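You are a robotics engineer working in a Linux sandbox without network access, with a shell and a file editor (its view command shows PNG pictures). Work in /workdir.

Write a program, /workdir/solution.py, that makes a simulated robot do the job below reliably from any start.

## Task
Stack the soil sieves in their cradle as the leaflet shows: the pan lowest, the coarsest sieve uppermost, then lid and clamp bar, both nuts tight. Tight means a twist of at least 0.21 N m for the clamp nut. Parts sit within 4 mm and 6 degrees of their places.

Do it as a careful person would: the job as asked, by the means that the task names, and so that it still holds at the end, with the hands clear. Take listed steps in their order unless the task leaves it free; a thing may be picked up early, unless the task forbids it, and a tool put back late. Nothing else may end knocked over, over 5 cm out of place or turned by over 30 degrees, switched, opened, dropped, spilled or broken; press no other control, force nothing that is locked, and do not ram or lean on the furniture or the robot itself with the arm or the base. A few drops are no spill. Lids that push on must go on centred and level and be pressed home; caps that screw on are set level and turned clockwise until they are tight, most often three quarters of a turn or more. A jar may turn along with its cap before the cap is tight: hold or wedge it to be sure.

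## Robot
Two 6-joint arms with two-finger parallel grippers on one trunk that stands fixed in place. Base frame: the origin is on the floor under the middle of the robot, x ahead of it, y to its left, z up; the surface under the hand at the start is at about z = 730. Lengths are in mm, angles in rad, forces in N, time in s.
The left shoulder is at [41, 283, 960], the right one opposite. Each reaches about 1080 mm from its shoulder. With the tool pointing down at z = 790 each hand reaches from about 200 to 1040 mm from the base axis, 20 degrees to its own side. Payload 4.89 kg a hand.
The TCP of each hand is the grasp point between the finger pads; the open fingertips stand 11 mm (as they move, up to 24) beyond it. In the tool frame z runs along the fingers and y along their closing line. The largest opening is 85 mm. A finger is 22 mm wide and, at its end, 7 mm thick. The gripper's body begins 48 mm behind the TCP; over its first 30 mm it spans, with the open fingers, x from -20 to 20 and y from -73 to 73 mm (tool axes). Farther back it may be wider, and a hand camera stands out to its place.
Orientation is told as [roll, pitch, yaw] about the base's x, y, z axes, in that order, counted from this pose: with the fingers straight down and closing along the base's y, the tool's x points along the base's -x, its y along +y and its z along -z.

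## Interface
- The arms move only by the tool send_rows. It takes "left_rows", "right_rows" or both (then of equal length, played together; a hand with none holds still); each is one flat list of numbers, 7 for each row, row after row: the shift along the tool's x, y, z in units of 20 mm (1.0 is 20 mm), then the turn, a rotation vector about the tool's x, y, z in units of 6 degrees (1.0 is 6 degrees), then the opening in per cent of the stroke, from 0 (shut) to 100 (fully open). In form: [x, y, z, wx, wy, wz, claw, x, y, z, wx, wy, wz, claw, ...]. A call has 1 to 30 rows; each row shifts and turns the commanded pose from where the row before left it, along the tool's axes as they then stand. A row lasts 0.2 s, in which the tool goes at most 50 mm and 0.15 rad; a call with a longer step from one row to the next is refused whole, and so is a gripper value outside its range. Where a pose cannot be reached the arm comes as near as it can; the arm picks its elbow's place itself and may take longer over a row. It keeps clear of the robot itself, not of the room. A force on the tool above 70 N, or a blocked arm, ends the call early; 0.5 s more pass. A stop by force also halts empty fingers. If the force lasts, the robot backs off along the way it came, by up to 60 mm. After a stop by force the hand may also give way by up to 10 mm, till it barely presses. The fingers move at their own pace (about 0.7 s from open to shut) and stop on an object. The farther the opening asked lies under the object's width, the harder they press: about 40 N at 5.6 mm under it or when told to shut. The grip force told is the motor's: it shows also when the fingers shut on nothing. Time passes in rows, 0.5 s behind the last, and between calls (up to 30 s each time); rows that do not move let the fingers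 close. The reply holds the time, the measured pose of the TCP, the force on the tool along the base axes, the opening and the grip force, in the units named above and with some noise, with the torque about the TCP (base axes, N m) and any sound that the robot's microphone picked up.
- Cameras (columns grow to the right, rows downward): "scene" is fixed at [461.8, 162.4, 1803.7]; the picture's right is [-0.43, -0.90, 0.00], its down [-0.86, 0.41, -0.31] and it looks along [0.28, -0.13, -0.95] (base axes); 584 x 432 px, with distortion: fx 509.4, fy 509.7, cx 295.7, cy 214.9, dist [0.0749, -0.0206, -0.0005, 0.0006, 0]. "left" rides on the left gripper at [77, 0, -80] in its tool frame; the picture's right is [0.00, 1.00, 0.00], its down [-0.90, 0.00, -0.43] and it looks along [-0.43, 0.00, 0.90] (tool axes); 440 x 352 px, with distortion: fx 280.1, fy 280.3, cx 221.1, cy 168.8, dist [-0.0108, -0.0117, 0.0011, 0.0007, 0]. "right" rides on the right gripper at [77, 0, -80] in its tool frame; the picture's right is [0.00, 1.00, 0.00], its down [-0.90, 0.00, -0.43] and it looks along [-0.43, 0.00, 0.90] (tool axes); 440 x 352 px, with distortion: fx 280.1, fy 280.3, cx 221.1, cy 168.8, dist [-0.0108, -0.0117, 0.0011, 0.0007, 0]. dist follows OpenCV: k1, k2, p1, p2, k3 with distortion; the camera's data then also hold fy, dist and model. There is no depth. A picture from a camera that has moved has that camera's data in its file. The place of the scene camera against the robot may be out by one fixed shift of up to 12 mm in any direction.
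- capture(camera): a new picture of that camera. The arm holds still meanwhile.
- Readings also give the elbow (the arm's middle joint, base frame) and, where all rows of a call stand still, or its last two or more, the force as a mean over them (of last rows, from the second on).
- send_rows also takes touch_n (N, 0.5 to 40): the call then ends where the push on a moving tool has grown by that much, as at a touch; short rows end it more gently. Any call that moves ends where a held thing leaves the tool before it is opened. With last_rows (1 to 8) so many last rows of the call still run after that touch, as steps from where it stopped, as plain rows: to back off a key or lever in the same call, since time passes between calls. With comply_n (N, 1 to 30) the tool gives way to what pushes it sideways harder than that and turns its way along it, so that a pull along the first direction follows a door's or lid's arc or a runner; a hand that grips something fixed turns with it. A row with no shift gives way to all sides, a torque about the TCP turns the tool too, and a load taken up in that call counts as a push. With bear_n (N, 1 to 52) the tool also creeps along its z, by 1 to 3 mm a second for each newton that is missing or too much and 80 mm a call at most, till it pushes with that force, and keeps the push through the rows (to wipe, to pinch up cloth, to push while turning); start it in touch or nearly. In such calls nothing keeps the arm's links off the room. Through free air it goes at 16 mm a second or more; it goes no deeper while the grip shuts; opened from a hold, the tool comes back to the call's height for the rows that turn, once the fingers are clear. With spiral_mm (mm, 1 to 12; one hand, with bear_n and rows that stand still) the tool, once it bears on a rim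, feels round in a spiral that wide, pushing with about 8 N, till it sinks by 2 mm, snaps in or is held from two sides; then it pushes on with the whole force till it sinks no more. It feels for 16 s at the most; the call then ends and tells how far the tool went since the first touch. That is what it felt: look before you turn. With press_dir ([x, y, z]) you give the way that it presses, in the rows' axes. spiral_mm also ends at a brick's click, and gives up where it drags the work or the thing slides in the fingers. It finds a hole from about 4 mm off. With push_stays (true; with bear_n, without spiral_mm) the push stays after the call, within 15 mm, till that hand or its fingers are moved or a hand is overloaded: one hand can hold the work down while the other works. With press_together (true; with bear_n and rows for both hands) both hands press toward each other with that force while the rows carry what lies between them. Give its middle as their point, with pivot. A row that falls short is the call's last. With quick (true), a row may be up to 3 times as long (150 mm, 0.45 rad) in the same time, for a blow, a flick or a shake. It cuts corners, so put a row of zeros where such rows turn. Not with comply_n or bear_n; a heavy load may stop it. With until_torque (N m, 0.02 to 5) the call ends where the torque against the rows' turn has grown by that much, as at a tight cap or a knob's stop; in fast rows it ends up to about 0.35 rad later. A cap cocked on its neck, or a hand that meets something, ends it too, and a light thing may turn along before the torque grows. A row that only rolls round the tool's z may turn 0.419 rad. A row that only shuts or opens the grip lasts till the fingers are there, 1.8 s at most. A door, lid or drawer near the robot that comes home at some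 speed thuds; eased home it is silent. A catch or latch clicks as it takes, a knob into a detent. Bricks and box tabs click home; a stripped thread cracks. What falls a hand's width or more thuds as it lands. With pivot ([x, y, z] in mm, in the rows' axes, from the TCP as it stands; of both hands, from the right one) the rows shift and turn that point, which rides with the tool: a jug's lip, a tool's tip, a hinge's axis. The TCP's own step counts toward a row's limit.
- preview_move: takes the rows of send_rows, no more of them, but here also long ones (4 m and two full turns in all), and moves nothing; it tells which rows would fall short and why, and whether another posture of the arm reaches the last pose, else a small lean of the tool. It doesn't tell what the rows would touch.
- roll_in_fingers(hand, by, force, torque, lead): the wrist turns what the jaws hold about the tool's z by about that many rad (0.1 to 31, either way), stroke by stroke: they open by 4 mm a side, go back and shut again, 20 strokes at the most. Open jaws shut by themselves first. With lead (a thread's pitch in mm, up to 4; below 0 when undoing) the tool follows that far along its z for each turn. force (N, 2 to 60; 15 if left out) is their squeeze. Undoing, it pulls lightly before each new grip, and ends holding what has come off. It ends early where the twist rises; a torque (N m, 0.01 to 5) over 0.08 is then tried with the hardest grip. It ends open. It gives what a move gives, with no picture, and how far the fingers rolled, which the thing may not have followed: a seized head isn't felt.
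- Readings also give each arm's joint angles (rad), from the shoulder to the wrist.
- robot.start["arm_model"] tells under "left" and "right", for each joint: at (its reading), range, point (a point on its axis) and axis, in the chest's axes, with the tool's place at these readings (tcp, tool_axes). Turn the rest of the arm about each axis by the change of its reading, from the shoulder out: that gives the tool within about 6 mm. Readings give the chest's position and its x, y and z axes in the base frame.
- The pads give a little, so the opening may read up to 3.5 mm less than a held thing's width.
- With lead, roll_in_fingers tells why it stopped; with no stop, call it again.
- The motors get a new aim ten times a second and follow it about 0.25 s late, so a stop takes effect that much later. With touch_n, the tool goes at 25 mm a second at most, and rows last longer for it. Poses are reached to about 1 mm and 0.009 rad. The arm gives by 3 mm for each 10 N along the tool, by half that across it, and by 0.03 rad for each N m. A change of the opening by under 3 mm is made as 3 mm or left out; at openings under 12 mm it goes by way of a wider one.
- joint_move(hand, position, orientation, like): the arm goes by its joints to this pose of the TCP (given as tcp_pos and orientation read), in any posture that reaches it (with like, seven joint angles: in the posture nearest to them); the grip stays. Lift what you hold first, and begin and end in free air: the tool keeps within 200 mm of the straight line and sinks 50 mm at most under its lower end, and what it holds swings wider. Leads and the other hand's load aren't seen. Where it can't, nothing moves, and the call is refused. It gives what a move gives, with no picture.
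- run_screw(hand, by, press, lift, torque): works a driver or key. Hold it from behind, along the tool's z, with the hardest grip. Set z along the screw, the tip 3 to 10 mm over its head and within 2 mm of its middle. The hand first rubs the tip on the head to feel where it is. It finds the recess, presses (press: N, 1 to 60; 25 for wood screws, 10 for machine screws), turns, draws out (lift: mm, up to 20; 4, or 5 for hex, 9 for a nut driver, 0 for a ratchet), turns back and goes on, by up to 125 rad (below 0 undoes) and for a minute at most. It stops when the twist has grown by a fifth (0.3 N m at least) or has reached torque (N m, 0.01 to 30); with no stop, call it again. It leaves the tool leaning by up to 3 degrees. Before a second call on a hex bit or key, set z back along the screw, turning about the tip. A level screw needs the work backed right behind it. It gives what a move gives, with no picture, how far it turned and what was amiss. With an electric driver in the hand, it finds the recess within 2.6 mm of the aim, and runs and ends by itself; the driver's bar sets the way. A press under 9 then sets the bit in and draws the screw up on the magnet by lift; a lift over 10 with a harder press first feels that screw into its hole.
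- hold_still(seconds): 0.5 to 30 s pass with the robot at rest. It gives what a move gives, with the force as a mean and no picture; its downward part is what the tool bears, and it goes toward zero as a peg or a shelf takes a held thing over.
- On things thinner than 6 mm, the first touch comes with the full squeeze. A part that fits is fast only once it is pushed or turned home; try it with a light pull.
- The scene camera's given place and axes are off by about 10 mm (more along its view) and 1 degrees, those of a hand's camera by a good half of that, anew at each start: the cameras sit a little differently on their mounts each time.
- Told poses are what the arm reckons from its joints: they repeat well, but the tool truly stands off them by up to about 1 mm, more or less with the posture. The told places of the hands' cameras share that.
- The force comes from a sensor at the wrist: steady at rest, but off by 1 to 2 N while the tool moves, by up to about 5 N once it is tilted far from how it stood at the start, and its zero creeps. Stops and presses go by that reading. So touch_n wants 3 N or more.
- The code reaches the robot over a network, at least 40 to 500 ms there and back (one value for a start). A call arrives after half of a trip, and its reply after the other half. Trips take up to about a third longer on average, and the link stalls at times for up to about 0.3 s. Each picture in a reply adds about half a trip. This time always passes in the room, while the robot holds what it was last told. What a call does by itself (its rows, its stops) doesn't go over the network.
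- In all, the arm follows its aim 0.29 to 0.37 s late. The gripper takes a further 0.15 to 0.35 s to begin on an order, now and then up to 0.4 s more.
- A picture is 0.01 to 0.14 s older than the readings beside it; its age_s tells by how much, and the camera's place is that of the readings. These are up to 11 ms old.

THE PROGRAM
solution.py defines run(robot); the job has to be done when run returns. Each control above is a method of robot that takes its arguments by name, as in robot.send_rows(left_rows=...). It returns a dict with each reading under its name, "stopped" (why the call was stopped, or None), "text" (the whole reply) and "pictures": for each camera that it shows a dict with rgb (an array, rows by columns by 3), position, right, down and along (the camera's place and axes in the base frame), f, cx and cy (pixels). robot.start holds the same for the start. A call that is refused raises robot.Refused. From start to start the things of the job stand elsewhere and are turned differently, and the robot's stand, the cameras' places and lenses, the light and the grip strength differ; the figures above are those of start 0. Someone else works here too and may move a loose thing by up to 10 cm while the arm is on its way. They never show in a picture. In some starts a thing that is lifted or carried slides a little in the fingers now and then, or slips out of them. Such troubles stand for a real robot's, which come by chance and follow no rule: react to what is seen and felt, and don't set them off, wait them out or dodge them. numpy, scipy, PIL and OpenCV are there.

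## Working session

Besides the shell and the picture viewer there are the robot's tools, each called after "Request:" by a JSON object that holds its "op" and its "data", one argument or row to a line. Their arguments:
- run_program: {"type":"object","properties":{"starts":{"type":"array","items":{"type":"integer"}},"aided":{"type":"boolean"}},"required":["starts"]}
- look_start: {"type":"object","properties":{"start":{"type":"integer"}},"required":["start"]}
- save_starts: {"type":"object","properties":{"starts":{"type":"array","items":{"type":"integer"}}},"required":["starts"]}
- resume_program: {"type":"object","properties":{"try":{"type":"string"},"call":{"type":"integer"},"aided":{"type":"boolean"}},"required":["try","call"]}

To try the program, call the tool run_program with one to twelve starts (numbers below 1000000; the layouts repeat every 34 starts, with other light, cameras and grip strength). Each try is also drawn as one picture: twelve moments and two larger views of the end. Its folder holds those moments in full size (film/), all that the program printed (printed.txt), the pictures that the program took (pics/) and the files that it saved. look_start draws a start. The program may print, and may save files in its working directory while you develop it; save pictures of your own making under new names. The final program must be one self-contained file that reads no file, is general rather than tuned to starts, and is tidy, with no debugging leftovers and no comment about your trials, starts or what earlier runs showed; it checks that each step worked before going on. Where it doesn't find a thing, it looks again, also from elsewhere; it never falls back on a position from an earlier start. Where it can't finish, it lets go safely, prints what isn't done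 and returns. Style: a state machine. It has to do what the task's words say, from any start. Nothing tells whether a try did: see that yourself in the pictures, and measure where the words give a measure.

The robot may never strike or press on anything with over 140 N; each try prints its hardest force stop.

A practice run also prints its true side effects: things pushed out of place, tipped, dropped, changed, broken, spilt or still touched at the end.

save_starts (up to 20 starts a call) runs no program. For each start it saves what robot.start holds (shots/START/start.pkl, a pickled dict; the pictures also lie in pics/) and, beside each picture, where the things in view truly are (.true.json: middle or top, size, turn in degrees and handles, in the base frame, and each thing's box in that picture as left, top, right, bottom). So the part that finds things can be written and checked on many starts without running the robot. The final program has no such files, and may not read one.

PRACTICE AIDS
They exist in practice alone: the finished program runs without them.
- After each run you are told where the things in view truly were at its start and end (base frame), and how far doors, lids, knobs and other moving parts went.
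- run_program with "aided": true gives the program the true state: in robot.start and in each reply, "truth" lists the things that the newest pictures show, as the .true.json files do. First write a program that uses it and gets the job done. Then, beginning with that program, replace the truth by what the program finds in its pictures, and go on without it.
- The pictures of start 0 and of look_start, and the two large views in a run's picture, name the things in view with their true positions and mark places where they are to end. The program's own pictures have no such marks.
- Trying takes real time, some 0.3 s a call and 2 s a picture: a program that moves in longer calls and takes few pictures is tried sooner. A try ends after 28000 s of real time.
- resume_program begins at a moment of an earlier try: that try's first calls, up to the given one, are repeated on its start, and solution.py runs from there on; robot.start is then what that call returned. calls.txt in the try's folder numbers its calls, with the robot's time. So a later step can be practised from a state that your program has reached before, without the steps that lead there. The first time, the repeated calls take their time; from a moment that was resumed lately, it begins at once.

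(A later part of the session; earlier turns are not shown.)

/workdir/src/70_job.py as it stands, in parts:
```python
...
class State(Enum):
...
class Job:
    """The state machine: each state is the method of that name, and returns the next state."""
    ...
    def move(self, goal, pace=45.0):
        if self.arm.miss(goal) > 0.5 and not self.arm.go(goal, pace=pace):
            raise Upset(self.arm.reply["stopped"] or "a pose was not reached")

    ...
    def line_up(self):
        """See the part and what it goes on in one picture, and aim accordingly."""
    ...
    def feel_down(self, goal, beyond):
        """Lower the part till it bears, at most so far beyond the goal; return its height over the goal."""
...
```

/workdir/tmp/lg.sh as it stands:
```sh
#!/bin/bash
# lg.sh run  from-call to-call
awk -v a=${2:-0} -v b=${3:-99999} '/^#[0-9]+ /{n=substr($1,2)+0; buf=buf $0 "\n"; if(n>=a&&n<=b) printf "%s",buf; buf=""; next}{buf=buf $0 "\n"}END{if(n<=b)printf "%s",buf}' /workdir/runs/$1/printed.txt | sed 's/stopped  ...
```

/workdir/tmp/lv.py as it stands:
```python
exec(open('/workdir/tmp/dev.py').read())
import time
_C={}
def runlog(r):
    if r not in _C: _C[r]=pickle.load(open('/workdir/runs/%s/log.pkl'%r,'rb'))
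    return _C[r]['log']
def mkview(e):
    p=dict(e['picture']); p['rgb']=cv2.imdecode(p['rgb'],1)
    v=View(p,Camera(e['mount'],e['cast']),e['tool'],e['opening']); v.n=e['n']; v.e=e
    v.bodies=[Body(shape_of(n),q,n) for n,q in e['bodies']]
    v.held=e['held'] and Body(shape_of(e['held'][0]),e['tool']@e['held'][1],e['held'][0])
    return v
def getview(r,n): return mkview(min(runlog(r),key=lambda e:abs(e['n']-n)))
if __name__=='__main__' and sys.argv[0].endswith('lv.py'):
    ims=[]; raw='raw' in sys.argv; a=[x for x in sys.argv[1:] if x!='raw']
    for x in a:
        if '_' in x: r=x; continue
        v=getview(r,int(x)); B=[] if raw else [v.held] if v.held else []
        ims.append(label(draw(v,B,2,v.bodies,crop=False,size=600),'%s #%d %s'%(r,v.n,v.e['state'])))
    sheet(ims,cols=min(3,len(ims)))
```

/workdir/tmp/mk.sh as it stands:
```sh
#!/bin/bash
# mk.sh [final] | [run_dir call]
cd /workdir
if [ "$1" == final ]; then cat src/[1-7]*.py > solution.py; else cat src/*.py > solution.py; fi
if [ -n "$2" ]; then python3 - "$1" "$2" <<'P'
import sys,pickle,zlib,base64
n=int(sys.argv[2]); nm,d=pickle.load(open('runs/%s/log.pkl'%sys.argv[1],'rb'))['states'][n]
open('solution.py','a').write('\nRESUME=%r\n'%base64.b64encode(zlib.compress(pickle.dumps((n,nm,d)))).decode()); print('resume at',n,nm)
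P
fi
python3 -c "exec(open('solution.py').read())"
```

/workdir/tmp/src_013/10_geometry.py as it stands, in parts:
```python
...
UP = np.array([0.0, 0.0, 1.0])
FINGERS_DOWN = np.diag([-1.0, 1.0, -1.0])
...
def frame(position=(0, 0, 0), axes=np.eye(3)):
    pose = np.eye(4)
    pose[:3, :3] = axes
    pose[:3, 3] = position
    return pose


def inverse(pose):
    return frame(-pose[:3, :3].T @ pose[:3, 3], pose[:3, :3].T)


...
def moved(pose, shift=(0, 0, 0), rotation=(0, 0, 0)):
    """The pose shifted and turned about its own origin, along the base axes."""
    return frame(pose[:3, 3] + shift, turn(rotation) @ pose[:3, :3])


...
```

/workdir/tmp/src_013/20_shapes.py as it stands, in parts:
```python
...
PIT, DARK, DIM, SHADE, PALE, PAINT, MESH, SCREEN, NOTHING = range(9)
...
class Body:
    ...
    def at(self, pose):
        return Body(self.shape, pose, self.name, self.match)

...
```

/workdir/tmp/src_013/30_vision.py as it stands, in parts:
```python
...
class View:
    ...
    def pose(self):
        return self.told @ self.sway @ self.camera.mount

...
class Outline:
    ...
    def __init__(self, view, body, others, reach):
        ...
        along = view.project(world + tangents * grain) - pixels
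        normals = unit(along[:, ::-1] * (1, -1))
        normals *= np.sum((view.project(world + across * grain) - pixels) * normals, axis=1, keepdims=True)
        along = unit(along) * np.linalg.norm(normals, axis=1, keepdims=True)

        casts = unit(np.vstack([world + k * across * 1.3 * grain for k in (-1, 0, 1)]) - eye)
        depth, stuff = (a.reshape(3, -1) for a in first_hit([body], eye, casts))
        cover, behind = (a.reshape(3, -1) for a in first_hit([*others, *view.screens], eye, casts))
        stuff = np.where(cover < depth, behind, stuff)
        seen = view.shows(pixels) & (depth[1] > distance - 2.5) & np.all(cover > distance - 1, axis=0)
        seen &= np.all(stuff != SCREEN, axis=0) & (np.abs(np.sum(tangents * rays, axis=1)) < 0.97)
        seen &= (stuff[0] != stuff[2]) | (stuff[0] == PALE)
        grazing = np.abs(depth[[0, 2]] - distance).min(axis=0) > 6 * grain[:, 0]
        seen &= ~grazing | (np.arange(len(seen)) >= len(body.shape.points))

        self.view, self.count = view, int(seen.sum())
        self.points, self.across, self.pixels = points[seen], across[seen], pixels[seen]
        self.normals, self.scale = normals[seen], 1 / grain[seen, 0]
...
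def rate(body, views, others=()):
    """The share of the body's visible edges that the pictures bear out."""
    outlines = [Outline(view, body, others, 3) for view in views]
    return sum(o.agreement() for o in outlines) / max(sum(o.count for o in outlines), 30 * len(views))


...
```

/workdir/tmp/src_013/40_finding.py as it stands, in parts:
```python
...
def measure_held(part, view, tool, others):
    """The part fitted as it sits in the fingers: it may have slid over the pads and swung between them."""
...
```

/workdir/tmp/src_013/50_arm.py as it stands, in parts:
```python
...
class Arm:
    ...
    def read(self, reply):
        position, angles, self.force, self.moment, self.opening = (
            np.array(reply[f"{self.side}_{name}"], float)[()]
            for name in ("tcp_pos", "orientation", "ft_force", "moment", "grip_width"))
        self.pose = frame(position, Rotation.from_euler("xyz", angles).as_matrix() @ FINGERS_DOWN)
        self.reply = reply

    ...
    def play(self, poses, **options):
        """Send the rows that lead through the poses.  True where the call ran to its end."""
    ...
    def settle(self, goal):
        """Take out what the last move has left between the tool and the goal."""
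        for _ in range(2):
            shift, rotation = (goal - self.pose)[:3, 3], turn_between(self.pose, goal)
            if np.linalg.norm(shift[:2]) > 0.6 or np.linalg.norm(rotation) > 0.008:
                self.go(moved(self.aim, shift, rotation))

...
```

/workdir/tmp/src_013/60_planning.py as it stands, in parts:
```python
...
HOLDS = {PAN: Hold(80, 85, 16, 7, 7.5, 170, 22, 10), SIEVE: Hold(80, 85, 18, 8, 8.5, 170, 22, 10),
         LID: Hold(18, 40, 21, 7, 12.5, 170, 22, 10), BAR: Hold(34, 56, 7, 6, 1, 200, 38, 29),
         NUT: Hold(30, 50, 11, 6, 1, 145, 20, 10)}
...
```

View /workdir/runs/014_start2/film.png

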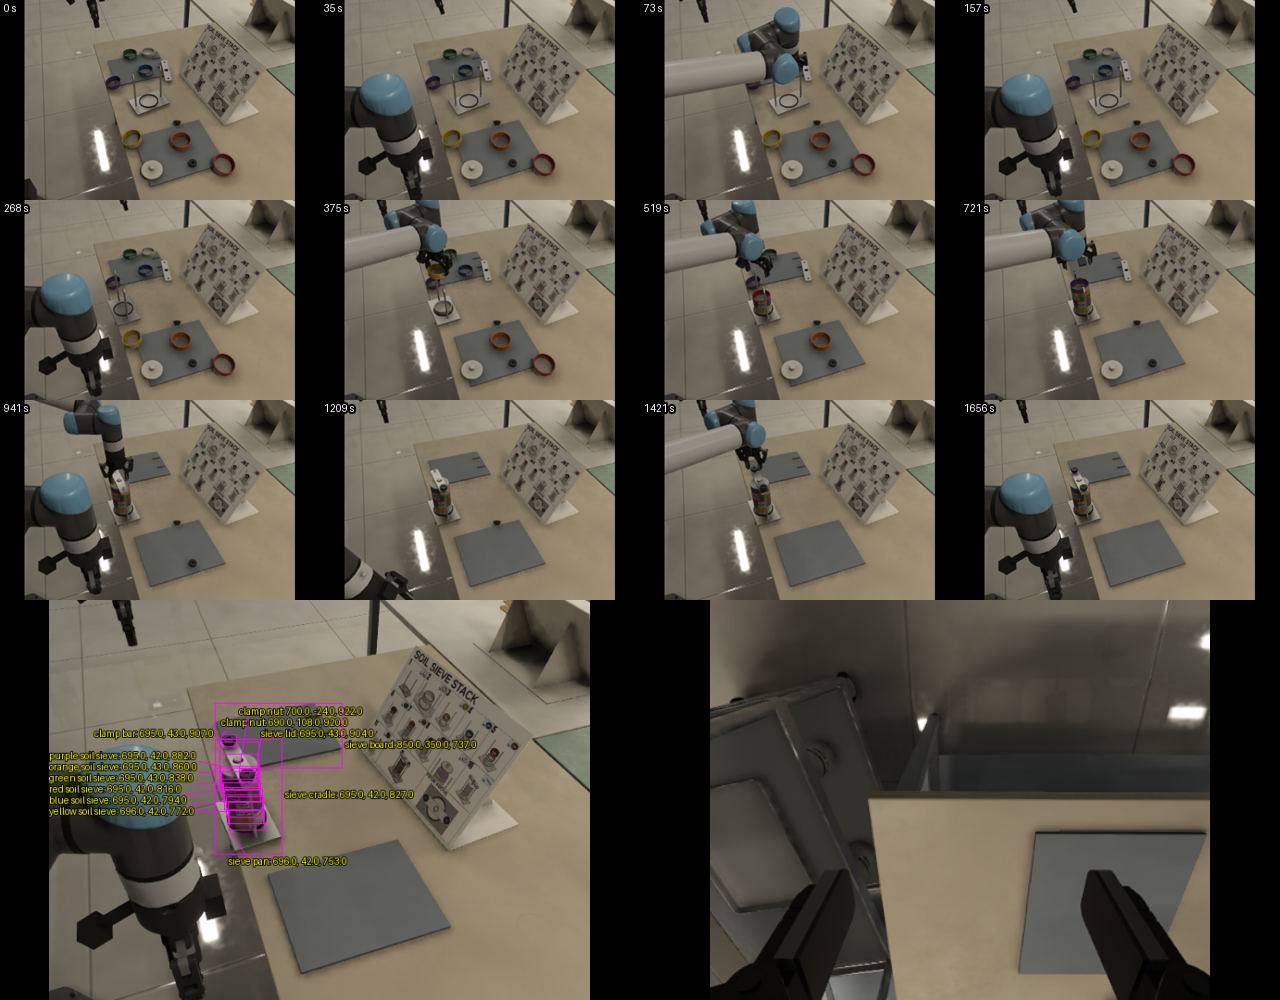

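```bash
cd /workdir && tmp/lg.sh 014_start2 0 175; echo ....; tmp/lg.sh 014_start2 400 500; echo ...;  tmp/lg.sh 014_start2 575 640; head -5 runs/014_start2/calls.txt | cut -c1-200
```

```text
#0 t35 c3 l survey -> CALIBRATE 
#28 t87 c4 r calibrate -> TAKE_STOCK cradle [821.4 55.5 730. ] t0.0 y9 m0.88 mounts [ 7. -0.7 -4.7] [-0.3 -5.7 -1.8]
#65 t87 c28 r take_stock -> CHOOSE blu(873,283)0.83 gre(832,467)0.82 pur(687,239)0.81 ora(873,-228)0.80 red(982,-385)0.79 yel(685,-150)0.87 bar(980,252)0.82 pan(938,457)0.68 lid(724,-312)0.68 nut(901,
#65 t87 c0 r choose -> DRAW_CRADLE ======== pan
 tow ('right', 1, 0, array([ -60. , -103.9, 0. ]))
 ! #67 [794.3 90.9 914.4] F[-1.9 -0.1 0.2] w50.3: : the force on the tool passed its limit at 70 N (the readings are from after the
DRAW_CRADLE: : the force on the tool passed its limit at 70 N (the readings are from after the stop); the commanded pose is now the measured one
#67 t125 c0 r recover -> SURVEY 
#70 t159 c1 l survey -> TAKE_STOCK 
#96 t159 c25 l take_stock -> CHOOSE gre(833,467)0.82 ora(873,-228)0.82 blu(873,283)0.81 red(981,-385)0.81 pur(688,239)0.78 yel(685,-151)0.84 bar(980,252)0.83 lid(723,-312)0.66 pan(938,457)0.66 nut(876
#96 t159 c0 l choose -> DRAW_CRADLE ======== pan
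 tow ('right', 1, 0, array([ -60. , -103.9, 0. ]))
DRAW_CRADLE: a pose was not reached
#101 t200 c0 r recover -> SURVEY 
SURVEY: a pose was not reached
#105 t209 c0 r recover -> SURVEY 
#108 t237 c3 l survey -> TAKE_STOCK 
#133 t237 c28 l take_stock -> CHOOSE blu(873,283)0.84 pur(687,239)0.81 ora(873,-228)0.81 gre(833,467)0.81 red(982,-385)0.80 yel(684,-150)0.88 bar(980,252)0.82 lid(723,-312)0.70 pan(938,457)0.69 nut(87
#133 t237 c0 l choose -> INSPECT ======== pan
 seen pan: [939.1 457.5 737.8] t0.6 y-0 m0.77 (2 views)
#133 t277 c1 l inspect -> GRASP 
 grip [938.9 457.5 759.9] t0.6 y15 rel tilt 0 twist 4 slack 49 gap 41
 seen pan: [939.2 457.5 737.9] t0.6 y-0 m0.75 (3 views)
 feel_in True off [-0.1 -0.1 0.2] w78.9
#140 t292 c2 l grasp -> CARRY held [ -0.4 0. -22.3] t0.2 y-15 m0.70 w78.9
#149 t303 c0 l carry -> LINE_UP goal [695.8 42.4 764.4] t0.2 y-35 twist -15 slack 189
 base cradle shift [-0.4 -0. -0. ] m0.82
#152 t303 c1 l line_up -> SET_DOWN held [ -1.9 0.3 -21.9] t2.3 y-15 m0.50 w78.9
 ! #155 [696. 42.1 768.4] F[-0.3 1. 0.8] w78.9: : touch
 ! #156 [695.7 42.2 767.2] F[0.1 0.5 0.5] w78.9: : touch
 height 3.3 off [-0.2 0.4] F[0.1 0.5 0.5]
#153 t310 c0 l set_down -> LINE_UP 
 base cradle shift [-0.1 0.2 -0. ] m0.85
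#157 t310 c1 l line_up -> SET_DOWN held [ -1.5 0.4 -22.5] t0.6 y-15 m0.52 w78.9
 ! #160 [696. 41.9 767.7] F[-0.3 0.5 0.5] w78.9: : touch
 ! #161 [696.1 42. 765.6] F[-0.6 0.3 0.9] w78.9: : touch
 ! #162 [696.1 42.1 765. ] F[-0.5 0.2 0.4] w78.9: : touch
 height 0.5 off [-0.2 0.4] F[-0.5 0.2 0.4]
#158 t320 c0 l set_down -> CHECK 
 seen pan: [695.6 42.4 742. ] t0.2 y-51 m0.77 (3 views)
#164 t342 c1 r check -> CHOOSE cradle [694.9 43. 730. ] t0.0 y94 m0.86
....
#404 t731 c0 r choose -> INSPECT ======== lid
 seen lid: [ 724. -311.2 738. ] t0.4 y0 m0.67 (2 views)
#404 t743 c1 r inspect -> GRASP 
 grip [ 724.2 -311.3 776.9] t0.4 y0 rel tilt 0 twist 2 slack 253 gap 120
 seen lid: NO [408, 411, 415]
#411 t749 c1 r grasp -> SEARCH 
#415 t762 c8 r search -> CHOOSE bar(980,252)0.82 lid(790,-308)0.68 nut(876,-336)0.90 nut(623,-419)0.37
#424 t762 c0 r choose -> INSPECT ======== lid
 seen lid: [ 790.6 -308. 737.8] t1.3 y0 m0.63 (2 views)
#424 t780 c1 r inspect -> GRASP 
 grip [ 791.4 -308.2 776.6] t1.3 y0 rel tilt 0 twist 2 slack 181 gap 58
 seen lid: [ 790.9 -307.9 738.2] t0.2 y-0 m0.67 (3 views)
 feel_in True off [ 0.4 -0.2 -0. ] w17.7
#431 t795 c2 r grasp -> CARRY held [ -0.1 0.5 -38.5] t1.5 y-0 m0.73 w17.7
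#441 t804 c0 r carry -> LINE_UP goal [696. 43.5 928.5] t1.5 y54 twist 28 slack 103
 base purple sieve shift [-0.4 -0.2 -0. ] m0.78
#444 t804 c1 r line_up -> SET_DOWN held [ -0.2 0.5 -40.8] t1.8 y-0 m0.82 w17.7
 ! #448 [695.1 43.2 930.8] F[-0.9 -0.1 1.2] w17.7: : touch
 height 0.0 off [0.4 0. ] F[-0.9 -0.1 1.2]
#445 t813 c0 r set_down -> CHECK 
 seen lid: [694.7 42.3 889.5] t0.4 y54 m0.67 (3 views)
#450 t830 c1 l check -> CHOOSE cradle [695.5 42.3 730. ] t0.0 y94 m0.86
#462 t830 c0 l choose -> INSPECT ======== bar
 seen bar: [981.4 253.3 740.5] t5.6 y80 m0.87 (2 views)
#462 t844 c1 l inspect -> GRASP 
 grip [979.5 251.3 765. ] t7.3 y79 rel tilt 4 twist 83 slack 10 gap 163
 seen bar: [981.3 253.3 740.6] t5.6 y80 m0.85 (3 views)
 feel_in True off [-0.6 -0.5 0.2] w34.7
#470 t863 c2 l grasp -> SET_ASIDE held [ -0. -0.2 -24.9] t0.2 y-0 m0.76 w34.7
 ! #486 [900.6 280. 762.3] F[-0.2 0.3 -1.4] w34.0: : touch
 ! #487 [900.6 279.9 762.2] F[-0.4 0.2 0.1] w34.0: : touch
 height 7.3 off [ 0.5 -0.3] F[-0.4 0.2 0.1]
#481 t882 c3 l set_aside -> CHECK 
 seen lid: [694.5 42.2 890. ] t0.3 y54 m0.69 (3 views)
#489 t896 c1 l check -> CHOOSE cradle [695.6 42.2 730. ] t0.0 y94 m0.82
#500 t896 c0 l choose -> INSPECT ======== bar
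 seen bar: [900.8 279.7 737.7] t0.7 y0 m0.77 (2 views)
#500 t908 c1 l inspect -> GRASP 
...
 seen nut: [699.3 -23.3 913.2] t0.9 y24 m0.82 (3 views)
#578 t1165 c1 r check -> CHOOSE cradle [695. 42.8 730. ] t0.0 y94 m0.86
#588 t1165 c0 r choose -> INSPECT ======== nut
 seen nut: NO [592, 595]
#588 t1177 c1 r inspect -> SEARCH 
#595 t1189 c6 r search -> CHOOSE nut(584,-561)0.41
#604 t1189 c0 r choose -> INSPECT ======== nut
 seen nut: NO [608, 610]
#604 t1203 c1 r inspect -> SEARCH 
#610 t1214 c4 r search -> CHOOSE nut(606,-409)0.41
#618 t1214 c0 r choose -> INSPECT ======== nut
 seen nut: NO [621, 624]
#618 t1227 c1 r inspect -> SEARCH 
#624 t1238 c8 r search -> CHOOSE 
#632 t1238 c0 r choose -> SURVEY 
#632 t1277 c1 l survey -> TAKE_STOCK 
1 1.8 s send_rows
2 2.8 s send_rows
3 4.8 s send_rows
4 5.8 s send_rows
5 5.9 s capture
```

```bash
cd /workdir && tmp/lg.sh 014_start0 90 170; echo ....; tmp/lg.sh 014_start0 585 625; echo ...;  tmp/lg.sh 014_start8 60 240
```

```text
 base cradle shift [ 0.1 -0.3 -0. ] m0.86
#92 t161 c1 l line_up -> SET_DOWN held [ -1.3 0.5 -22.4] t0.9 y-0 m0.51 w80.1
 ! #95 [777. -43.4 767.4] F[-0.4 0.2 0.6] w80.1: : touch
 ! #96 [776.8 -42.9 767. ] F[-0.6 0.4 -0.2] w80.1: : touch
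 height 2.6 off [-0.1 0.8] F[-0.6 0.4 -0.2]
#93 t168 c0 l set_down -> LINE_UP 
 base cradle shift [ 0.1 -0.5 -0. ] m0.85
#97 t168 c1 l line_up -> SET_DOWN held [ -1.4 0.5 -21.8] t0.1 y-0 m0.52 w80.1
 ! #100 [777.5 -45.5 770.2] F[-0.7 0.7 1.5] w80.1: : touch
 ! #101 [777.7 -44.8 769.5] F[-0.5 1.2 1. ] w80.1: : touch
 height 5.7 off [0.2 0.9] F[-0.5 1.2 1. ]
#98 t174 c0 l set_down -> LINE_UP 
 base cradle shift [ 0.2 -0.2 -0. ] m0.85
#102 t174 c1 l line_up -> SET_DOWN held [ -1.2 0.6 -22.1] t0.5 y-0 m0.55 w80.1
 ! #105 [778.1 -43.4 768.7] F[-1.2 -0.8 1.3] w80.1: : touch
 ! #106 [777.8 -43.5 768.3] F[-0.6 -0.5 1.2] w80.1: : touch
 height 4.2 off [-0.4 -0.6] F[-0.6 -0.5 1.2]
#103 t181 c0 l set_down -> LINE_UP 
 base cradle shift [-0.1 -0.4 -0. ] m0.85
#107 t181 c1 l line_up -> SET_DOWN held [ -1.6 0.4 -21.9] t0.4 y-0 m0.53 w80.1
 ! #110 [776.4 -44.3 769.6] F[-0.3 0. -0.3] w80.1: : touch
 ! #111 [776.7 -43.9 768.1] F[-0.5 0.3 -0.6] w80.1: : touch
 ! #112 [776.5 -43.9 767.6] F[-0.4 0.9 0.3] w80.1: : touch
 height 3.7 off [0.4 0.5] F[-0.4 0.9 0.3]
#108 t189 c0 l set_down -> LINE_UP 
 base cradle shift [ 0.1 -0.3 -0. ] m0.85
#113 t189 c1 l line_up -> SET_DOWN held [ -1.6 0.5 -21.7] t1.3 y-0 m0.53 w80.1
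 ! #118 [778.6 -44.4 769.1] F[-0.8 0.3 0.6] w80.1: : touch
 ! #119 [778.6 -44.2 768.6] F[-1.3 0.8 0.9] w80.1: : touch
 height 5.0 off [-0.5 0.9] F[-1.3 0.8 0.9]
#114 t197 c0 l set_down -> LINE_UP 
 base cradle shift [ 0.1 -0.4 -0. ] m0.87
#120 t197 c1 l line_up -> SET_DOWN held [ -1.2 0.5 -21.6] t1.9 y-0 m0.55 w80.1
 ! #123 [777.5 -43.2 767.3] F[-0.9 -0.3 0.2] w80.1: : touch
 ! #124 [776.9 -43.1 766.8] F[-0.4 0.1 0.8] w80.1: : touch
 height 3.3 off [-0.4 -0.1] F[-0.4 0.1 0.8]
#121 t204 c0 l set_down -> LINE_UP 
 base cradle shift [ 0.2 -0.4 -0. ] m0.85
#125 t204 c1 l line_up -> SET_DOWN held [ -0.8 0.5 -21.8] t2.8 y-0 m0.54 w80.1
 ! #128 [778.2 -45.2 769.5] F[-1. 0.9 1.6] w80.1: : touch
 ! #129 [778.4 -44.9 769.1] F[-0.7 1.1 1.2] w80.1: : touch
 height 5.4 off [1.3 0.6] F[-0.7 1.1 1.2]
#126 t211 c0 l set_down -> SET_ASIDE 
 ! #135 [692.3 114.2 753. ] F[-0.6 0.2 -0.1] w80.1: : touch
 ! #136 [692.3 113.9 752.2] F[-0.2 0.3 1. ] w80.1: : touch
 height 0.5 off [0.9 0.3] F[-0.2 0.3 1. ]
#130 t230 c3 l set_aside -> CHECK 
#138 t244 c0 l check -> CHOOSE cradle [776.2 -43.1 730. ] t0.0 y99 m0.84
#150 t244 c0 l choose -> INSPECT ======== pan
 seen pan: [691.7 114.1 729.9] t0.4 y-30 m0.77 (2 views)
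#150 t255 c1 l inspect -> GRASP 
 grip [691.6 114.2 751.9] t0.4 y-15 rel tilt 0 twist -0 slack 229 gap 17
 seen pan: [691.7 114.1 729.8] t0.3 y-30 m0.75 (3 views)
 feel_in True off [-0. -0. -0.1] w79.1
#158 t269 c2 l grasp -> CARRY held [ -0.7 0.2 -21.8] t0.4 y-15 m0.63 w79.1
#167 t277 c0 l carry -> LINE_UP goal [776.5 -43.5 763.8] t0.4 y-31 twist -8 slack 75
 base cradle shift [ 0.2 0.3 -0. ] m0.85
#170 t277 c1 l line_up -> SET_DOWN held [ -2. 0.7 -21.8] t2.3 y-15 m0.53 w79.1
....
#589 t1074 c0 r carry -> LINE_UP goal [758. 19. 946.8] t34.4 y23 twist 1 slack 209
 base cradle shift [-0.2 0.1 -0. ] m0.92
#592 t1074 c1 r line_up -> SET_DOWN held [ -7.6 -0. -26.2] t34.6 y15 m0.89 w30.1
 ! #596 [758.9 19.3 952.1] F[-0.2 0.1 0.5] w30.1: : touch
 ! #597 [758.9 19.3 952.1] F[0.1 0. 0.7] w30.1: : touch
 height 5.7 off [0.3 0.2] F[0.1 0. 0.7]
#593 t1082 c0 r set_down -> LINE_UP 
 base cradle shift [-0.5 -0.4 0. ] m0.90
#598 t1082 c1 r line_up -> SET_DOWN held [ -7.5 -0.2 -26.3] t34.6 y15 m0.88 w30.1
 ! #602 [758.5 19.2 952. ] F[0. 0.1 0.5] w30.1: : touch
 ! #603 [758.4 19.2 952. ] F[0.1 0.2 0.6] w30.1: : touch
 height 5.5 off [0. 0.] F[0.1 0.2 0.6]
#599 t1089 c0 r set_down -> LINE_UP 
 base cradle shift [ 0. -0.1 0. ] m0.91
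#604 t1089 c1 r line_up -> SET_DOWN held [ -7.5 -0.2 -26.3] t35.8 y15 m0.93 w30.1
 ! #609 [757.9 18. 951.9] F[0.1 0.1 0.4] w30.1: : touch
 ! #610 [757.7 18. 951.9] F[0.1 0. 0.2] w30.1: : touch
 height 5.6 off [-0.3 0.4] F[0.1 0. 0.2]
#605 t1097 c0 r set_down -> LINE_UP 
 base cradle shift [-0. 0.1 0. ] m0.92
#611 t1097 c1 r line_up -> SET_DOWN held [ -7.4 -0.1 -26. ] t34.8 y15 m0.89 w30.1
 ! #616 [759.9 20.5 951.9] F[-0.5 0.3 0.3] w30.1: : touch
 ! #617 [759.8 20.5 951.9] F[-0.5 0.4 0.3] w30.1: : touch
 height 5.9 off [0.6 0.2] F[-0.5 0.4 0.3]
#612 t1105 c0 r set_down -> LINE_UP 
 base cradle shift [-0.4 -0.2 0. ] m0.91
#618 t1105 c1 r line_up -> SET_DOWN held [ -7.8 -0.2 -26. ] t34.6 y15 m0.90 w30.1
 ! #622 [756.3 18.2 948.9] F[-1.9 -1.3 -1.8] w30.1: : touch
 ! #623 [756.2 18.6 947.9] F[-0.6 -0.1 -0.2] w30.1: : touch
 height 1.5 off [-1.2 -0.5] F[-0.6 -0.1 -0.2]
#619 t1115 c0 r set_down -> SCREW 
 base nut shift [1.4 0.3 0.1] m0.90
 feel_in True off [-0.4 0.3 0.2] w29.7
 roll 18.326 7 [766.1, 22.6, 949.2] [0.04, 0.0, 0.01]
 roll 15.708 6 [766.3, 22.7, 947.3] [-0.02, -0.01, -0.01]
#625 t1262 c0 r screw -> CHECK 
...
#65 t77 c26 r take_stock -> CHOOSE yel(727,-289)0.89 ora(886,-329)0.88 blu(858,135)0.87 red(890,-471)0.87 pur(736,101)0.84 gre(725,329)0.82 bar(997,315)0.82 lid(780,-528)0.71 pan(860,274)0.69 nut(1004
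#65 t77 c0 r choose -> DRAW_CRADLE ======== pan
 tow ('right', 1, 0, array([-42.4, 42.4, 0. ]))
#65 t127 c1 r draw_cradle -> CALIBRATE cradle [778.7 -58.9 730. ] t0.0 y78 m0.89
#74 t178 c4 l calibrate -> CHOOSE cradle [785.8 -60.1 730. ] t0.0 y78 m0.86 mounts [ 0.7 -12.5 -10.2] [ 3.4 6.5 -3.6]
#113 t178 c0 l choose -> INSPECT ======== pan
 seen pan: [860.3 275.1 738.3] t0.2 y-0 m0.75 (2 views)
#113 t190 c1 l inspect -> GRASP 
 grip [860.2 275. 760.4] t0.2 y-0 rel tilt 0 twist 1 slack 114 gap 25
 seen pan: [860.2 275. 738.3] t0.1 y-0 m0.76 (3 views)
 feel_in True off [ 0.2 -0.3 0.1] w80.0
#120 t203 c2 l grasp -> CARRY held [ -0.3 0.4 -22.5] t0.2 y0 m0.69 w80.0
#129 t212 c0 l carry -> LINE_UP goal [785.7 -60.7 764.5] t0.2 y-52 twist -27 slack 55
 base cradle shift [0.2 0.2 0. ] m0.80
#132 t212 c1 l line_up -> SET_DOWN held [ 0.2 0.7 -22.9] t1.0 y0 m0.48 w80.0
 ! #135 [786.3 -60.9 764.8] F[ 0.1 -0.5 1.3] w80.0: : touch
 height -0.1 off [ 0.8 -0.4] F[ 0.1 -0.5 1.3]
#133 t219 c0 l set_down -> CHECK 
 seen pan: [785.8 -58.3 742.3] t0.3 y-52 m0.72 (3 views)
#137 t237 c2 r check -> CHOOSE cradle [785.8 -59.1 730. ] t0.0 y78 m0.88
#150 t237 c0 r choose -> INSPECT ======== yellow sieve
 seen yellow sieve: [ 726. -295.7 737.7] t12.3 y1 m0.94 (2 views)
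#150 t250 c1 r inspect -> GRASP 
 grip [ 725.7 -290.8 760.2] t12.3 y1 rel tilt 0 twist -3 slack 243 gap 84
 seen yellow sieve: [ 726. -295.6 737.5] t12.2 y1 m0.94 (3 views)
 feel_in True off [0.5 0.1 0.3] w78.8
#157 t264 c2 r grasp -> CARRY held [ -0.6 0.2 -23.3] t0.2 y-1 m0.95 w78.8
#166 t272 c0 r carry -> LINE_UP goal [786.5 -58.9 781.3] t0.2 y29 twist 12 slack 113
 base pan shift [-0.7 -0.6 -0. ] m0.89
#169 t272 c1 r line_up -> SET_DOWN held [ -0.5 -0. -24.3] t0.2 y-1 m0.95 w78.8
 ! #172 [786.3 -58.4 781.8] F[-0.2 -0.5 1.6] w78.8: : touch
 height -0.5 off [0.7 0.1] F[-0.2 -0.5 1.6]
#170 t280 c0 r set_down -> CHECK 
 seen yellow sieve: [786.1 -59.6 759. ] t0.1 y28 m0.87 (3 views)
#174 t298 c2 l check -> CHOOSE cradle [785.8 -60. 730. ] t0.0 y78 m0.82
#187 t298 c0 l choose -> INSPECT ======== blue sieve
 seen blue sieve: [858.5 135.9 738.6] t0.4 y0 m0.75 (2 views)
#187 t309 c1 l inspect -> GRASP 
 grip [858.6 135.7 761.7] t0.4 y-15 rel tilt 0 twist -4 slack 77 gap 51
 seen blue sieve: [858.5 136. 738.4] t0.4 y0 m0.77 (3 views)
 feel_in True off [-0.2 -0.2 0.4] w80.0
#194 t322 c2 l grasp -> CARRY held [ 0.9 0.6 -23.7] t1.1 y15 m0.92 w80.0
#203 t322 c0 l carry -> SET_ASIDE 
 ! #208 [854.6 159.8 762.2] F[ 0.3 0.4 -0.1] w80.0: : touch
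 ! #209 [854.5 159.7 762. ] F[0.1 0. 0.8] w80.0: : touch
 height 8.3 off [0. 0.2] F[0.1 0. 0.8]
#203 t337 c2 l set_aside -> CHECK 
 seen yellow sieve: [786. -59.6 758.8] t0.2 y28 m0.87 (3 views)
#211 t350 c2 l check -> CHOOSE cradle [785.7 -60. 730. ] t0.0 y78 m0.83
#222 t350 c0 l choose -> INSPECT ======== blue sieve
 seen blue sieve: [855. 159.9 738.3] t0.3 y5 m0.81 (2 views)
#222 t361 c1 l inspect -> GRASP 
 grip [854.8 160. 761.4] t0.3 y-10 rel tilt 0 twist -1 slack 91 gap 47
 seen blue sieve: [854.9 160. 738.2] t0.4 y5 m0.83 (3 views)
 feel_in True off [0.1 0.1 0.5] w80.0
#228 t374 c2 l grasp -> CARRY held [ 0.3 0.4 -23.7] t0.2 y15 m0.91 w80.0
#237 t382 c0 l carry -> LINE_UP goal [785.3 -60.1 803.7] t0.2 y-52 twist -27 slack 52
 base yellow sieve shift [ 0.2 0.5 -0. ] m0.83
#240 t382 c1 l line_up -> SET_DOWN held [ 0.2 0.6 -23.8] t0.3 y15 m0.87 w80.0
```

```bash
cd /workdir && cat tmp/c11.py; python3 tmp/lv.py 014_start0 83 93 98 171
```

```text
exec(open('/workdir/tmp/lv.py').read())
F=frame(axes=FINGERS_DOWN); 
for r in sys.argv[1:]:
  seen=Counter()
  for e in runlog(r):
    if not e['held'] or e['state'] not in('grasp','line_up'): continue
    seen[e['held'][0],e['state']]+=1
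    if seen[e['held'][0],e['state']]>(4 if e['held'][0]=='pan' else 2): continue
    v=mkview(e); T=e['tool']; h=squared(v.held.at(e['held'][1])); t0=time.time()
    b=measure_held(h.at(T@h.pose),v,T,v.bodies); q=F@inverse(T)@b.pose
    print(e['n'],e['state'][:5],b.name[:4],(F@h.pose)[:3,3].round(1),'->',q[:3,3].round(1),np.degrees(np.arcsin(q[:2,2])).round(1),'%.2f'%b.match,'%.1fs'%(time.time()-t0))
```

View /workdir/tmp/a.png

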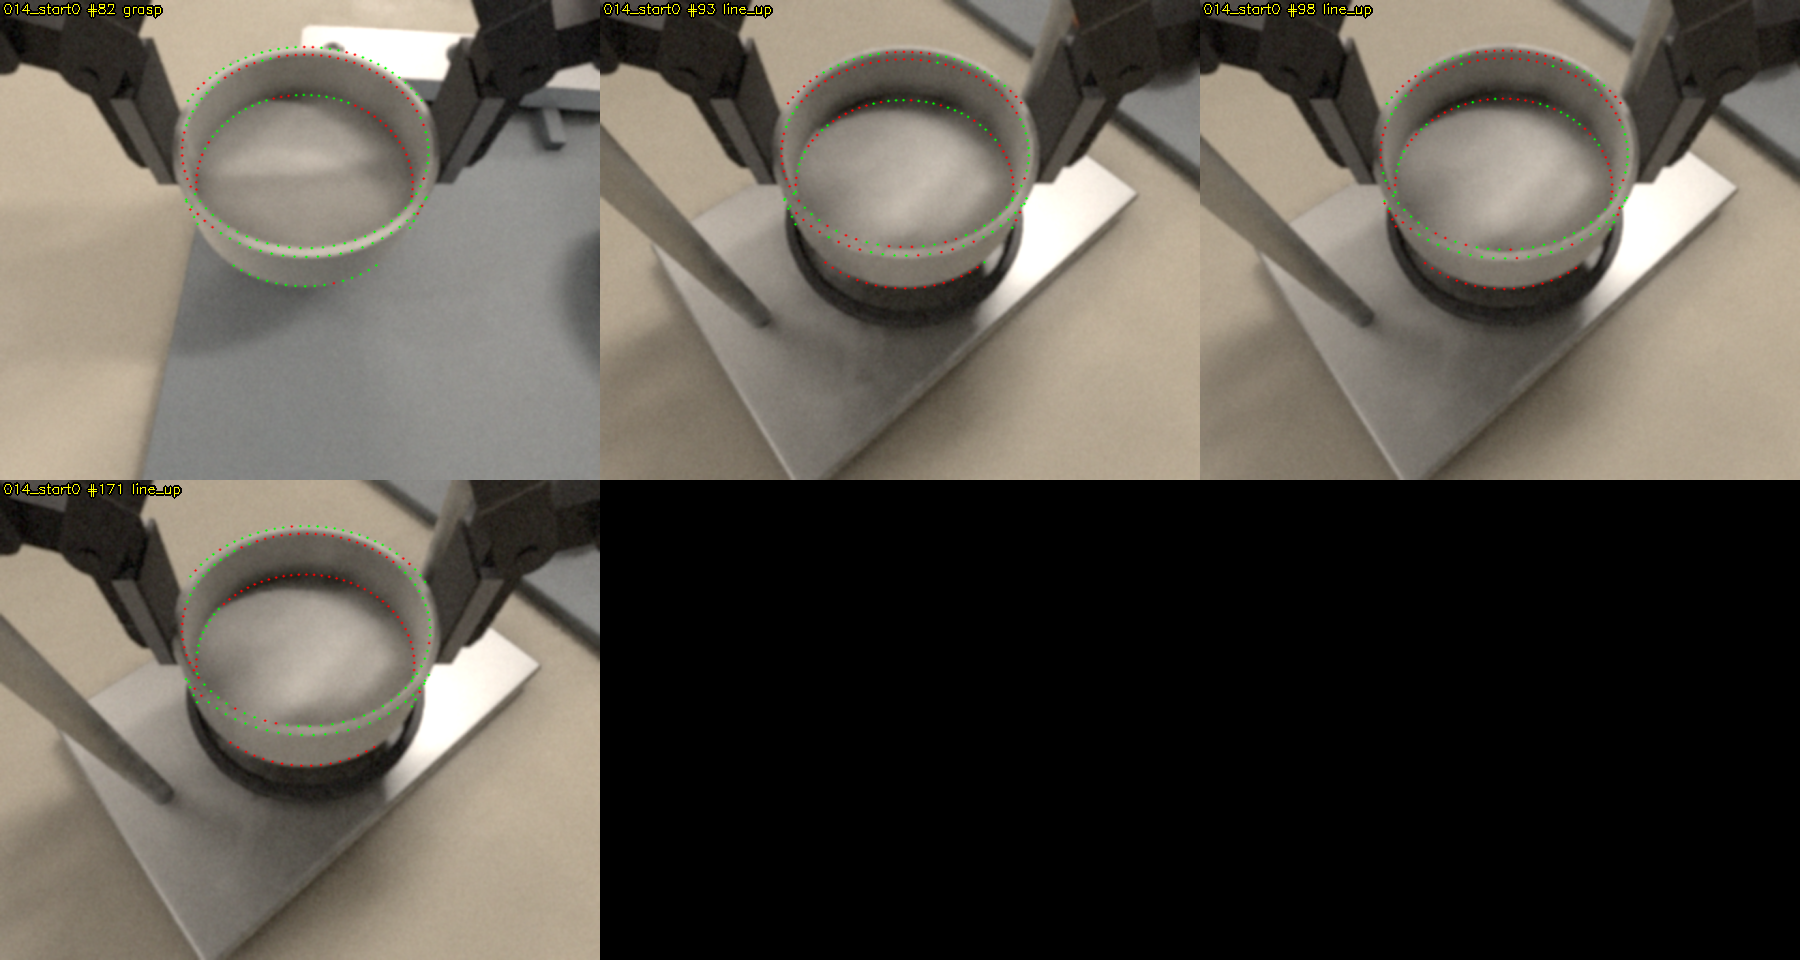

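```bash
cd /workdir && cat tmp/dev.py | head -30; cat > tmp/c12.py <<'P'
exec(open('/workdir/tmp/lv.py').read())
F=frame(axes=FINGERS_DOWN); 
name=sys.argv[1]
for r in sys.argv[2:]:
  h=None;k=0
  for e in runlog(r):
    if not e['held'] or e['state'] not in('grasp','line_up') or not e['held'][0].endswith(name): continue
    v=mkview(e); T=e['tool']
    if e['state']=='grasp': h=v.held.at(e['held'][1]); k=0
    k+=1
    if k>3: continue
    b=measure_held(h.at(T@h.pose),v,T,v.bodies); q=F@inverse(T)@b.pose
    print(r,e['n'],e['state'][:5],b.name[:4],(F@h.pose)[:3,3].round(1),'->',q[:3,3].round(1),np.degrees(np.arcsin(q[:2,2])).round(1),'%.2f'%b.match,'prior %.2f'%rate(h.at(T@h.pose),[v],v.bodies))
P
R="013_start0 013_start1 014_start0 014_start2 014_start8 014_start21"
python3 tmp/c12.py pan $R
python3 - <<'P'
p='/workdir/src/30_vision.py'; s=open(p).read()
s=s.replace("        stuff = np.where(cover < depth, behind, stuff)\n","        stuff = np.where(cover < depth, np.where(np.isin(behind, (SHADE, PALE)), NOTHING, behind), stuff)\n")
open(p,'w').write(s)
P
echo; python3 tmp/c12.py pan $R
```

```text
import pickle,glob,sys,json
for f in sorted(glob.glob('/workdir/src/[0-7]*.py')): exec(compile(open(f).read(),f,'exec'),globals())
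np.set_printoptions(precision=3,suppress=True,linewidth=160)
CAM_IN_TOOL=None
def loadpic(f):
    r=pickle.load(open(f,'rb')); (c,p),=r['pictures'].items(); return c,p,r
def told_mount(start,h):
    p=start[h] if h in start else start['pictures'][h]
    cam=frame(p['position'],Rotation.from_matrix(np.column_stack([p[k] for k in('right','down','along')])).as_matrix())
    tool=frame(start[h+'_tcp_pos'],Rotation.from_euler('xyz',start[h+'_orientation']).as_matrix()@FINGERS_DOWN)
    return inverse(tool)@cam
def oldview(f,mounts,start,opening=85):
    c,p,r=loadpic(f)
    v=View(p,mounts[c],np.eye(4),opening)
    v.tool=v.told@inverse(told_mount(start,c)); v.screens=[Body(fingers_shape(opening),v.tool)]
    return v
def draw(view,bodies,sc=3,others=(),crop=True,gam=0.7,pad=20,size=None):
    img=np.clip(view.rgb/255,0,1)**gam*255
    img=cv2.resize(img.astype(np.uint8)[:,:,::-1],None,fx=sc,fy=sc,interpolation=cv2.INTER_CUBIC).copy()
    P=[]
    for b in bodies:
        o=Outline(view,b,others,3)
        if not o.count: continue
        off,pl=o.matches(1.5); P.append(o.pixels)
        for q,n,d,w in zip(o.pixels,o.normals,off,pl):
            a=((q+.5)*sc-.5); 
            good=w>0.3 and abs(d)<1
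            cv2.circle(img,tuple(np.round(a*16).astype(int)),20,(0,255,0) if good else (0,0,255),-1,cv2.LINE_AA,4)
    if crop and P:
        P=np.vstack(P); lo=np.maximum(P.min(0)-pad,0).astype(int)*sc; hi=(P.max(0)+pad).astype(int)*sc
013_start0 82 grasp pan [ -0.3   0.2 -22.6] -> [ -0.2   0.2 -22.5] [0.  0.2] 0.59 prior 0.58
013_start0 86 line_ pan [ -0.3   0.2 -22.6] -> [ -2.1   0.6 -21.8] [2.5 0.2] 0.53 prior 0.47
013_start0 122 grasp pan [  0.2  -0.1 -22.3] -> [ -0.3   0.1 -21.5] [0.1 0.2] 0.63 prior 0.56
013_start0 126 line_ pan [  0.2  -0.1 -22.3] -> [  0.3   0.5 -26.6] [-0.2  0.2] 0.49 prior 0.12
013_start0 163 grasp pan [  0.    0.3 -22.8] -> [ -0.2   0.2 -21.9] [ 0.5 -0. ] 0.61 prior 0.50
013_start0 167 line_ pan [  0.    0.3 -22.8] -> [ -1.3   0.7 -22.8] [ 2.3 -0. ] 0.52 prior 0.51
013_start0 202 grasp pan [  0.1   0.  -22.4] -> [ -0.2   0.1 -21.7] [0.2 0.1] 0.62 prior 0.56
013_start0 206 line_ pan [  0.1   0.  -22.4] -> [ -0.9   0.7 -22.6] [2.  0.1] 0.49 prior 0.39
013_start0 242 grasp pan [  0.3   0.5 -22.1] -> [ -0.3   0.2 -21.5] [ 0.4 -0.1] 0.63 prior 0.57
013_start0 246 line_ pan [  0.3   0.5 -22.1] -> [ -2.2   0.8 -21.5] [ 2.4 -0.1] 0.52 prior 0.45
013_start0 284 grasp pan [ -0.2  -0.4 -22. ] -> [ -0.2   0.1 -21.6] [0.3 0.2] 0.61 prior 0.51
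013_start0 288 line_ pan [ -0.2  -0.4 -22. ] -> [ -1.2   0.3 -22.1] [2.  0.1] 0.48 prior 0.43
013_start0 324 grasp pan [  0.2  -0.1 -22.7] -> [ -0.1   0.2 -22.6] [0.1 0. ] 0.62 prior 0.60
013_start1 135 grasp pan [  0.3  -0.7 -22.2] -> [  0.5  -0.6 -22.2] [-1.1 -0.3] 0.74 prior 0.67
013_start1 139 line_ pan [  0.3  -0.7 -22.2] -> [ -0.    0.3 -23.6] [-0.8 -0.2] 0.68 prior 0.34
014_start0 82 grasp pan [ -0.3   0.  -22.1] -> [ -0.3  -0.1 -22. ] [-0.2 -0. ] 0.60 prior 0.60
014_start0 86 line_ pan [ -0.3   0.  -22.1] -> [ -1.6   0.4 -22.3] [2.3 0. ] 0.50 prior 0.50
014_start0 93 line_ pan [ -0.3   0.  -22.1] -> [ -1.    0.3 -22.8] [0.7 0. ] 0.50 prior 0.42
014_start0 167 grasp pan [  0.    0.  -21.9] -> [ -0.7   0.2 -21.8] [0.4 0. ] 0.63 prior 0.58
014_start0 171 line_ pan [  0.    0.  -21.9] -> [ -1.8   0.6 -21.9] [2.1 0. ] 0.53 prior 0.48
014_start0 177 line_ pan [  0.    0.  -21.9] -> [ -1.7   0.4 -21.3] [2.1 0. ] 0.51 prior 0.46
014_start2 149 grasp pan [  0.1  -0.  -22.3] -> [ -0.4   0.  -22.3] [ 0.2 -0. ] 0.70 prior 0.60
014_start2 153 line_ pan [  0.1  -0.  -22.3] -> [ -1.8   0.3 -22. ] [2.2 0. ] 0.50 prior 0.41
014_start2 158 line_ pan [  0.1  -0.  -22.3] -> [ -1.1   0.2 -22.9] [0.2 0. ] 0.52 prior 0.29
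014_start8 129 grasp pan [ -0.2  -0.  -22.1] -> [ -0.3   0.4 -22.5] [-0.2  0.1] 0.69 prior 0.59
014_start8 133 line_ pan [ -0.2  -0.  -22.1] -> [  0.3   0.6 -23. ] [-1.   0.1] 0.47 prior 0.33
014_start21 150 grasp pan [ -0.2  -0.  -22. ] -> [ -0.1  -0.1 -21.3] [0.2 0.1] 0.71 prior 0.56
014_start21 154 line_ pan [ -0.2  -0.  -22. ] -> [  0.1   0.2 -21.5] [0.4 0.1] 0.63 prior 0.46

013_start0 82 grasp pan [ -0.3   0.2 -22.6] -> [ -0.2   0.2 -22.5] [0.  0.2] 0.59 prior 0.58
013_start0 86 line_ pan [ -0.3   0.2 -22.6] -> [ -0.8   0.3 -23.2] [1.5 0.2] 0.58 prior 0.54
013_start0 122 grasp pan [  0.2  -0.1 -22.3] -> [ -0.3   0.1 -21.5] [0.1 0.2] 0.63 prior 0.56
013_start0 126 line_ pan [  0.2  -0.1 -22.3] -> [ -0.4   0.5 -26. ] [0.4 0.2] 0.57 prior 0.13
013_start0 163 grasp pan [  0.    0.3 -22.8] -> [ -0.2   0.2 -21.9] [ 0.5 -0. ] 0.61 prior 0.50
013_start0 167 line_ pan [  0.    0.3 -22.8] -> [ -0.2   0.5 -24. ] [ 1.5 -0. ] 0.57 prior 0.59
013_start0 202 grasp pan [  0.1   0.  -22.4] -> [ -0.2   0.1 -21.7] [0.2 0.1] 0.62 prior 0.56
013_start0 206 line_ pan [  0.1   0.  -22.4] -> [ -0.1   0.6 -21.9] [0.2 0.1] 0.61 prior 0.47
013_start0 242 grasp pan [  0.3   0.5 -22.1] -> [ -0.3   0.2 -21.5] [ 0.4 -0.1] 0.63 prior 0.57
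013_start0 246 line_ pan [  0.3   0.5 -22.1] -> [ -1.    0.5 -22.7] [ 1.6 -0.1] 0.57 prior 0.48
013_start0 284 grasp pan [ -0.2  -0.4 -22. ] -> [ -0.2   0.1 -21.6] [0.3 0.2] 0.61 prior 0.51
013_start0 288 line_ pan [ -0.2  -0.4 -22. ] -> [ -0.5   0.1 -22.9] [1.6 0.1] 0.55 prior 0.50
013_start0 324 grasp pan [  0.2  -0.1 -22.7] -> [ -0.1   0.2 -22.6] [0.1 0. ] 0.62 prior 0.60
013_start1 135 grasp pan [  0.3  -0.7 -22.2] -> [  0.5  -0.6 -22.2] [-1.1 -0.3] 0.74 prior 0.67
013_start1 139 line_ pan [  0.3  -0.7 -22.2] -> [ -0.1   0.3 -23.5] [-0.8 -0.2] 0.76 prior 0.36
014_start0 82 grasp pan [ -0.3   0.  -22.1] -> [ -0.3  -0.1 -22. ] [-0.2 -0. ] 0.60 prior 0.60
014_start0 86 line_ pan [ -0.3   0.  -22.1] -> [ -0.3   0.1 -22.1] [0.1 0. ] 0.60 prior 0.58
014_start0 93 line_ pan [ -0.3   0.  -22.1] -> [ -0.5   0.3 -23.2] [0.3 0. ] 0.56 prior 0.49
014_start0 167 grasp pan [  0.    0.  -21.9] -> [ -0.7   0.2 -21.8] [0.4 0. ] 0.63 prior 0.58
014_start0 171 line_ pan [  0.    0.  -21.9] -> [ -0.8   0.4 -23.2] [1.4 0. ] 0.58 prior 0.51
014_start0 177 line_ pan [  0.    0.  -21.9] -> [ -0.8   0.2 -22.3] [1.4 0. ] 0.57 prior 0.52
014_start2 149 grasp pan [  0.1  -0.  -22.3] -> [ -0.4   0.  -22.3] [ 0.2 -0. ] 0.70 prior 0.60
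014_start2 153 line_ pan [  0.1  -0.  -22.3] -> [ -0.5   0.  -23.2] [1.3 0. ] 0.56 prior 0.48
014_start2 158 line_ pan [  0.1  -0.  -22.3] -> [ -0.1   0.2 -23.9] [-0.6  0. ] 0.56 prior 0.34
014_start8 129 grasp pan [ -0.2  -0.  -22.1] -> [ -0.3   0.4 -22.5] [-0.2  0.1] 0.69 prior 0.59
014_start8 133 line_ pan [ -0.2  -0.  -22.1] -> [ -0.1   0.6 -22.7] [-0.7  0. ] 0.57 prior 0.42
014_start21 150 grasp pan [ -0.2  -0.  -22. ] -> [ -0.1  -0.1 -21.3] [0.2 0.1] 0.71 prior 0.56
014_start21 154 line_ pan [ -0.2  -0.  -22. ] -> [  0.    0.2 -21.5] [0.4 0.1] 0.69 prior 0.51
```

```bash
cd /workdir && cat > src/95_exp.py <<'P'

def _exp(j):
    arm,hold=j.arm,HOLDS[j.held.shape]
    for off in ((2.2,0,0),(0,-2.5,0),(-1.5,1.5,0)):
        goal=moved(j.goal,off)
        j.move(moved(goal,UP*hold.entry),8); arm.settle(moved(goal,UP*hold.entry))
        h=j.feel_down(goal,3)
        if h>2:
            t=arm.reply['clock']
            arm.play([arm.aim]*3,bear_n=8,spiral_mm=4,press_dir=[float(v) for v in -arm.aim[2,:3]])
            print(arm.reply['text'][:1500]); print(list(arm.reply.keys()))
            print('rel goal',(arm.pose-j.goal)[:3,3],'F',arm.force,'dt',arm.reply['clock']-t,'aim-pose',(arm.aim-arm.pose)[:3,3])
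            arm.aim=arm.pose; arm.play([arm.aim]); print('after a still row',(arm.pose-j.goal)[:3,3],arm.force)
        j.move(moved(arm.aim,UP*(goal[2,3]+hold.hover-arm.pose[2,3])),5)
        j.line_up(); 
    return State.END
Job.set_down=_exp
P
tmp/mk.sh 014_start0 93
```

```text
resume at 93 set_down
```

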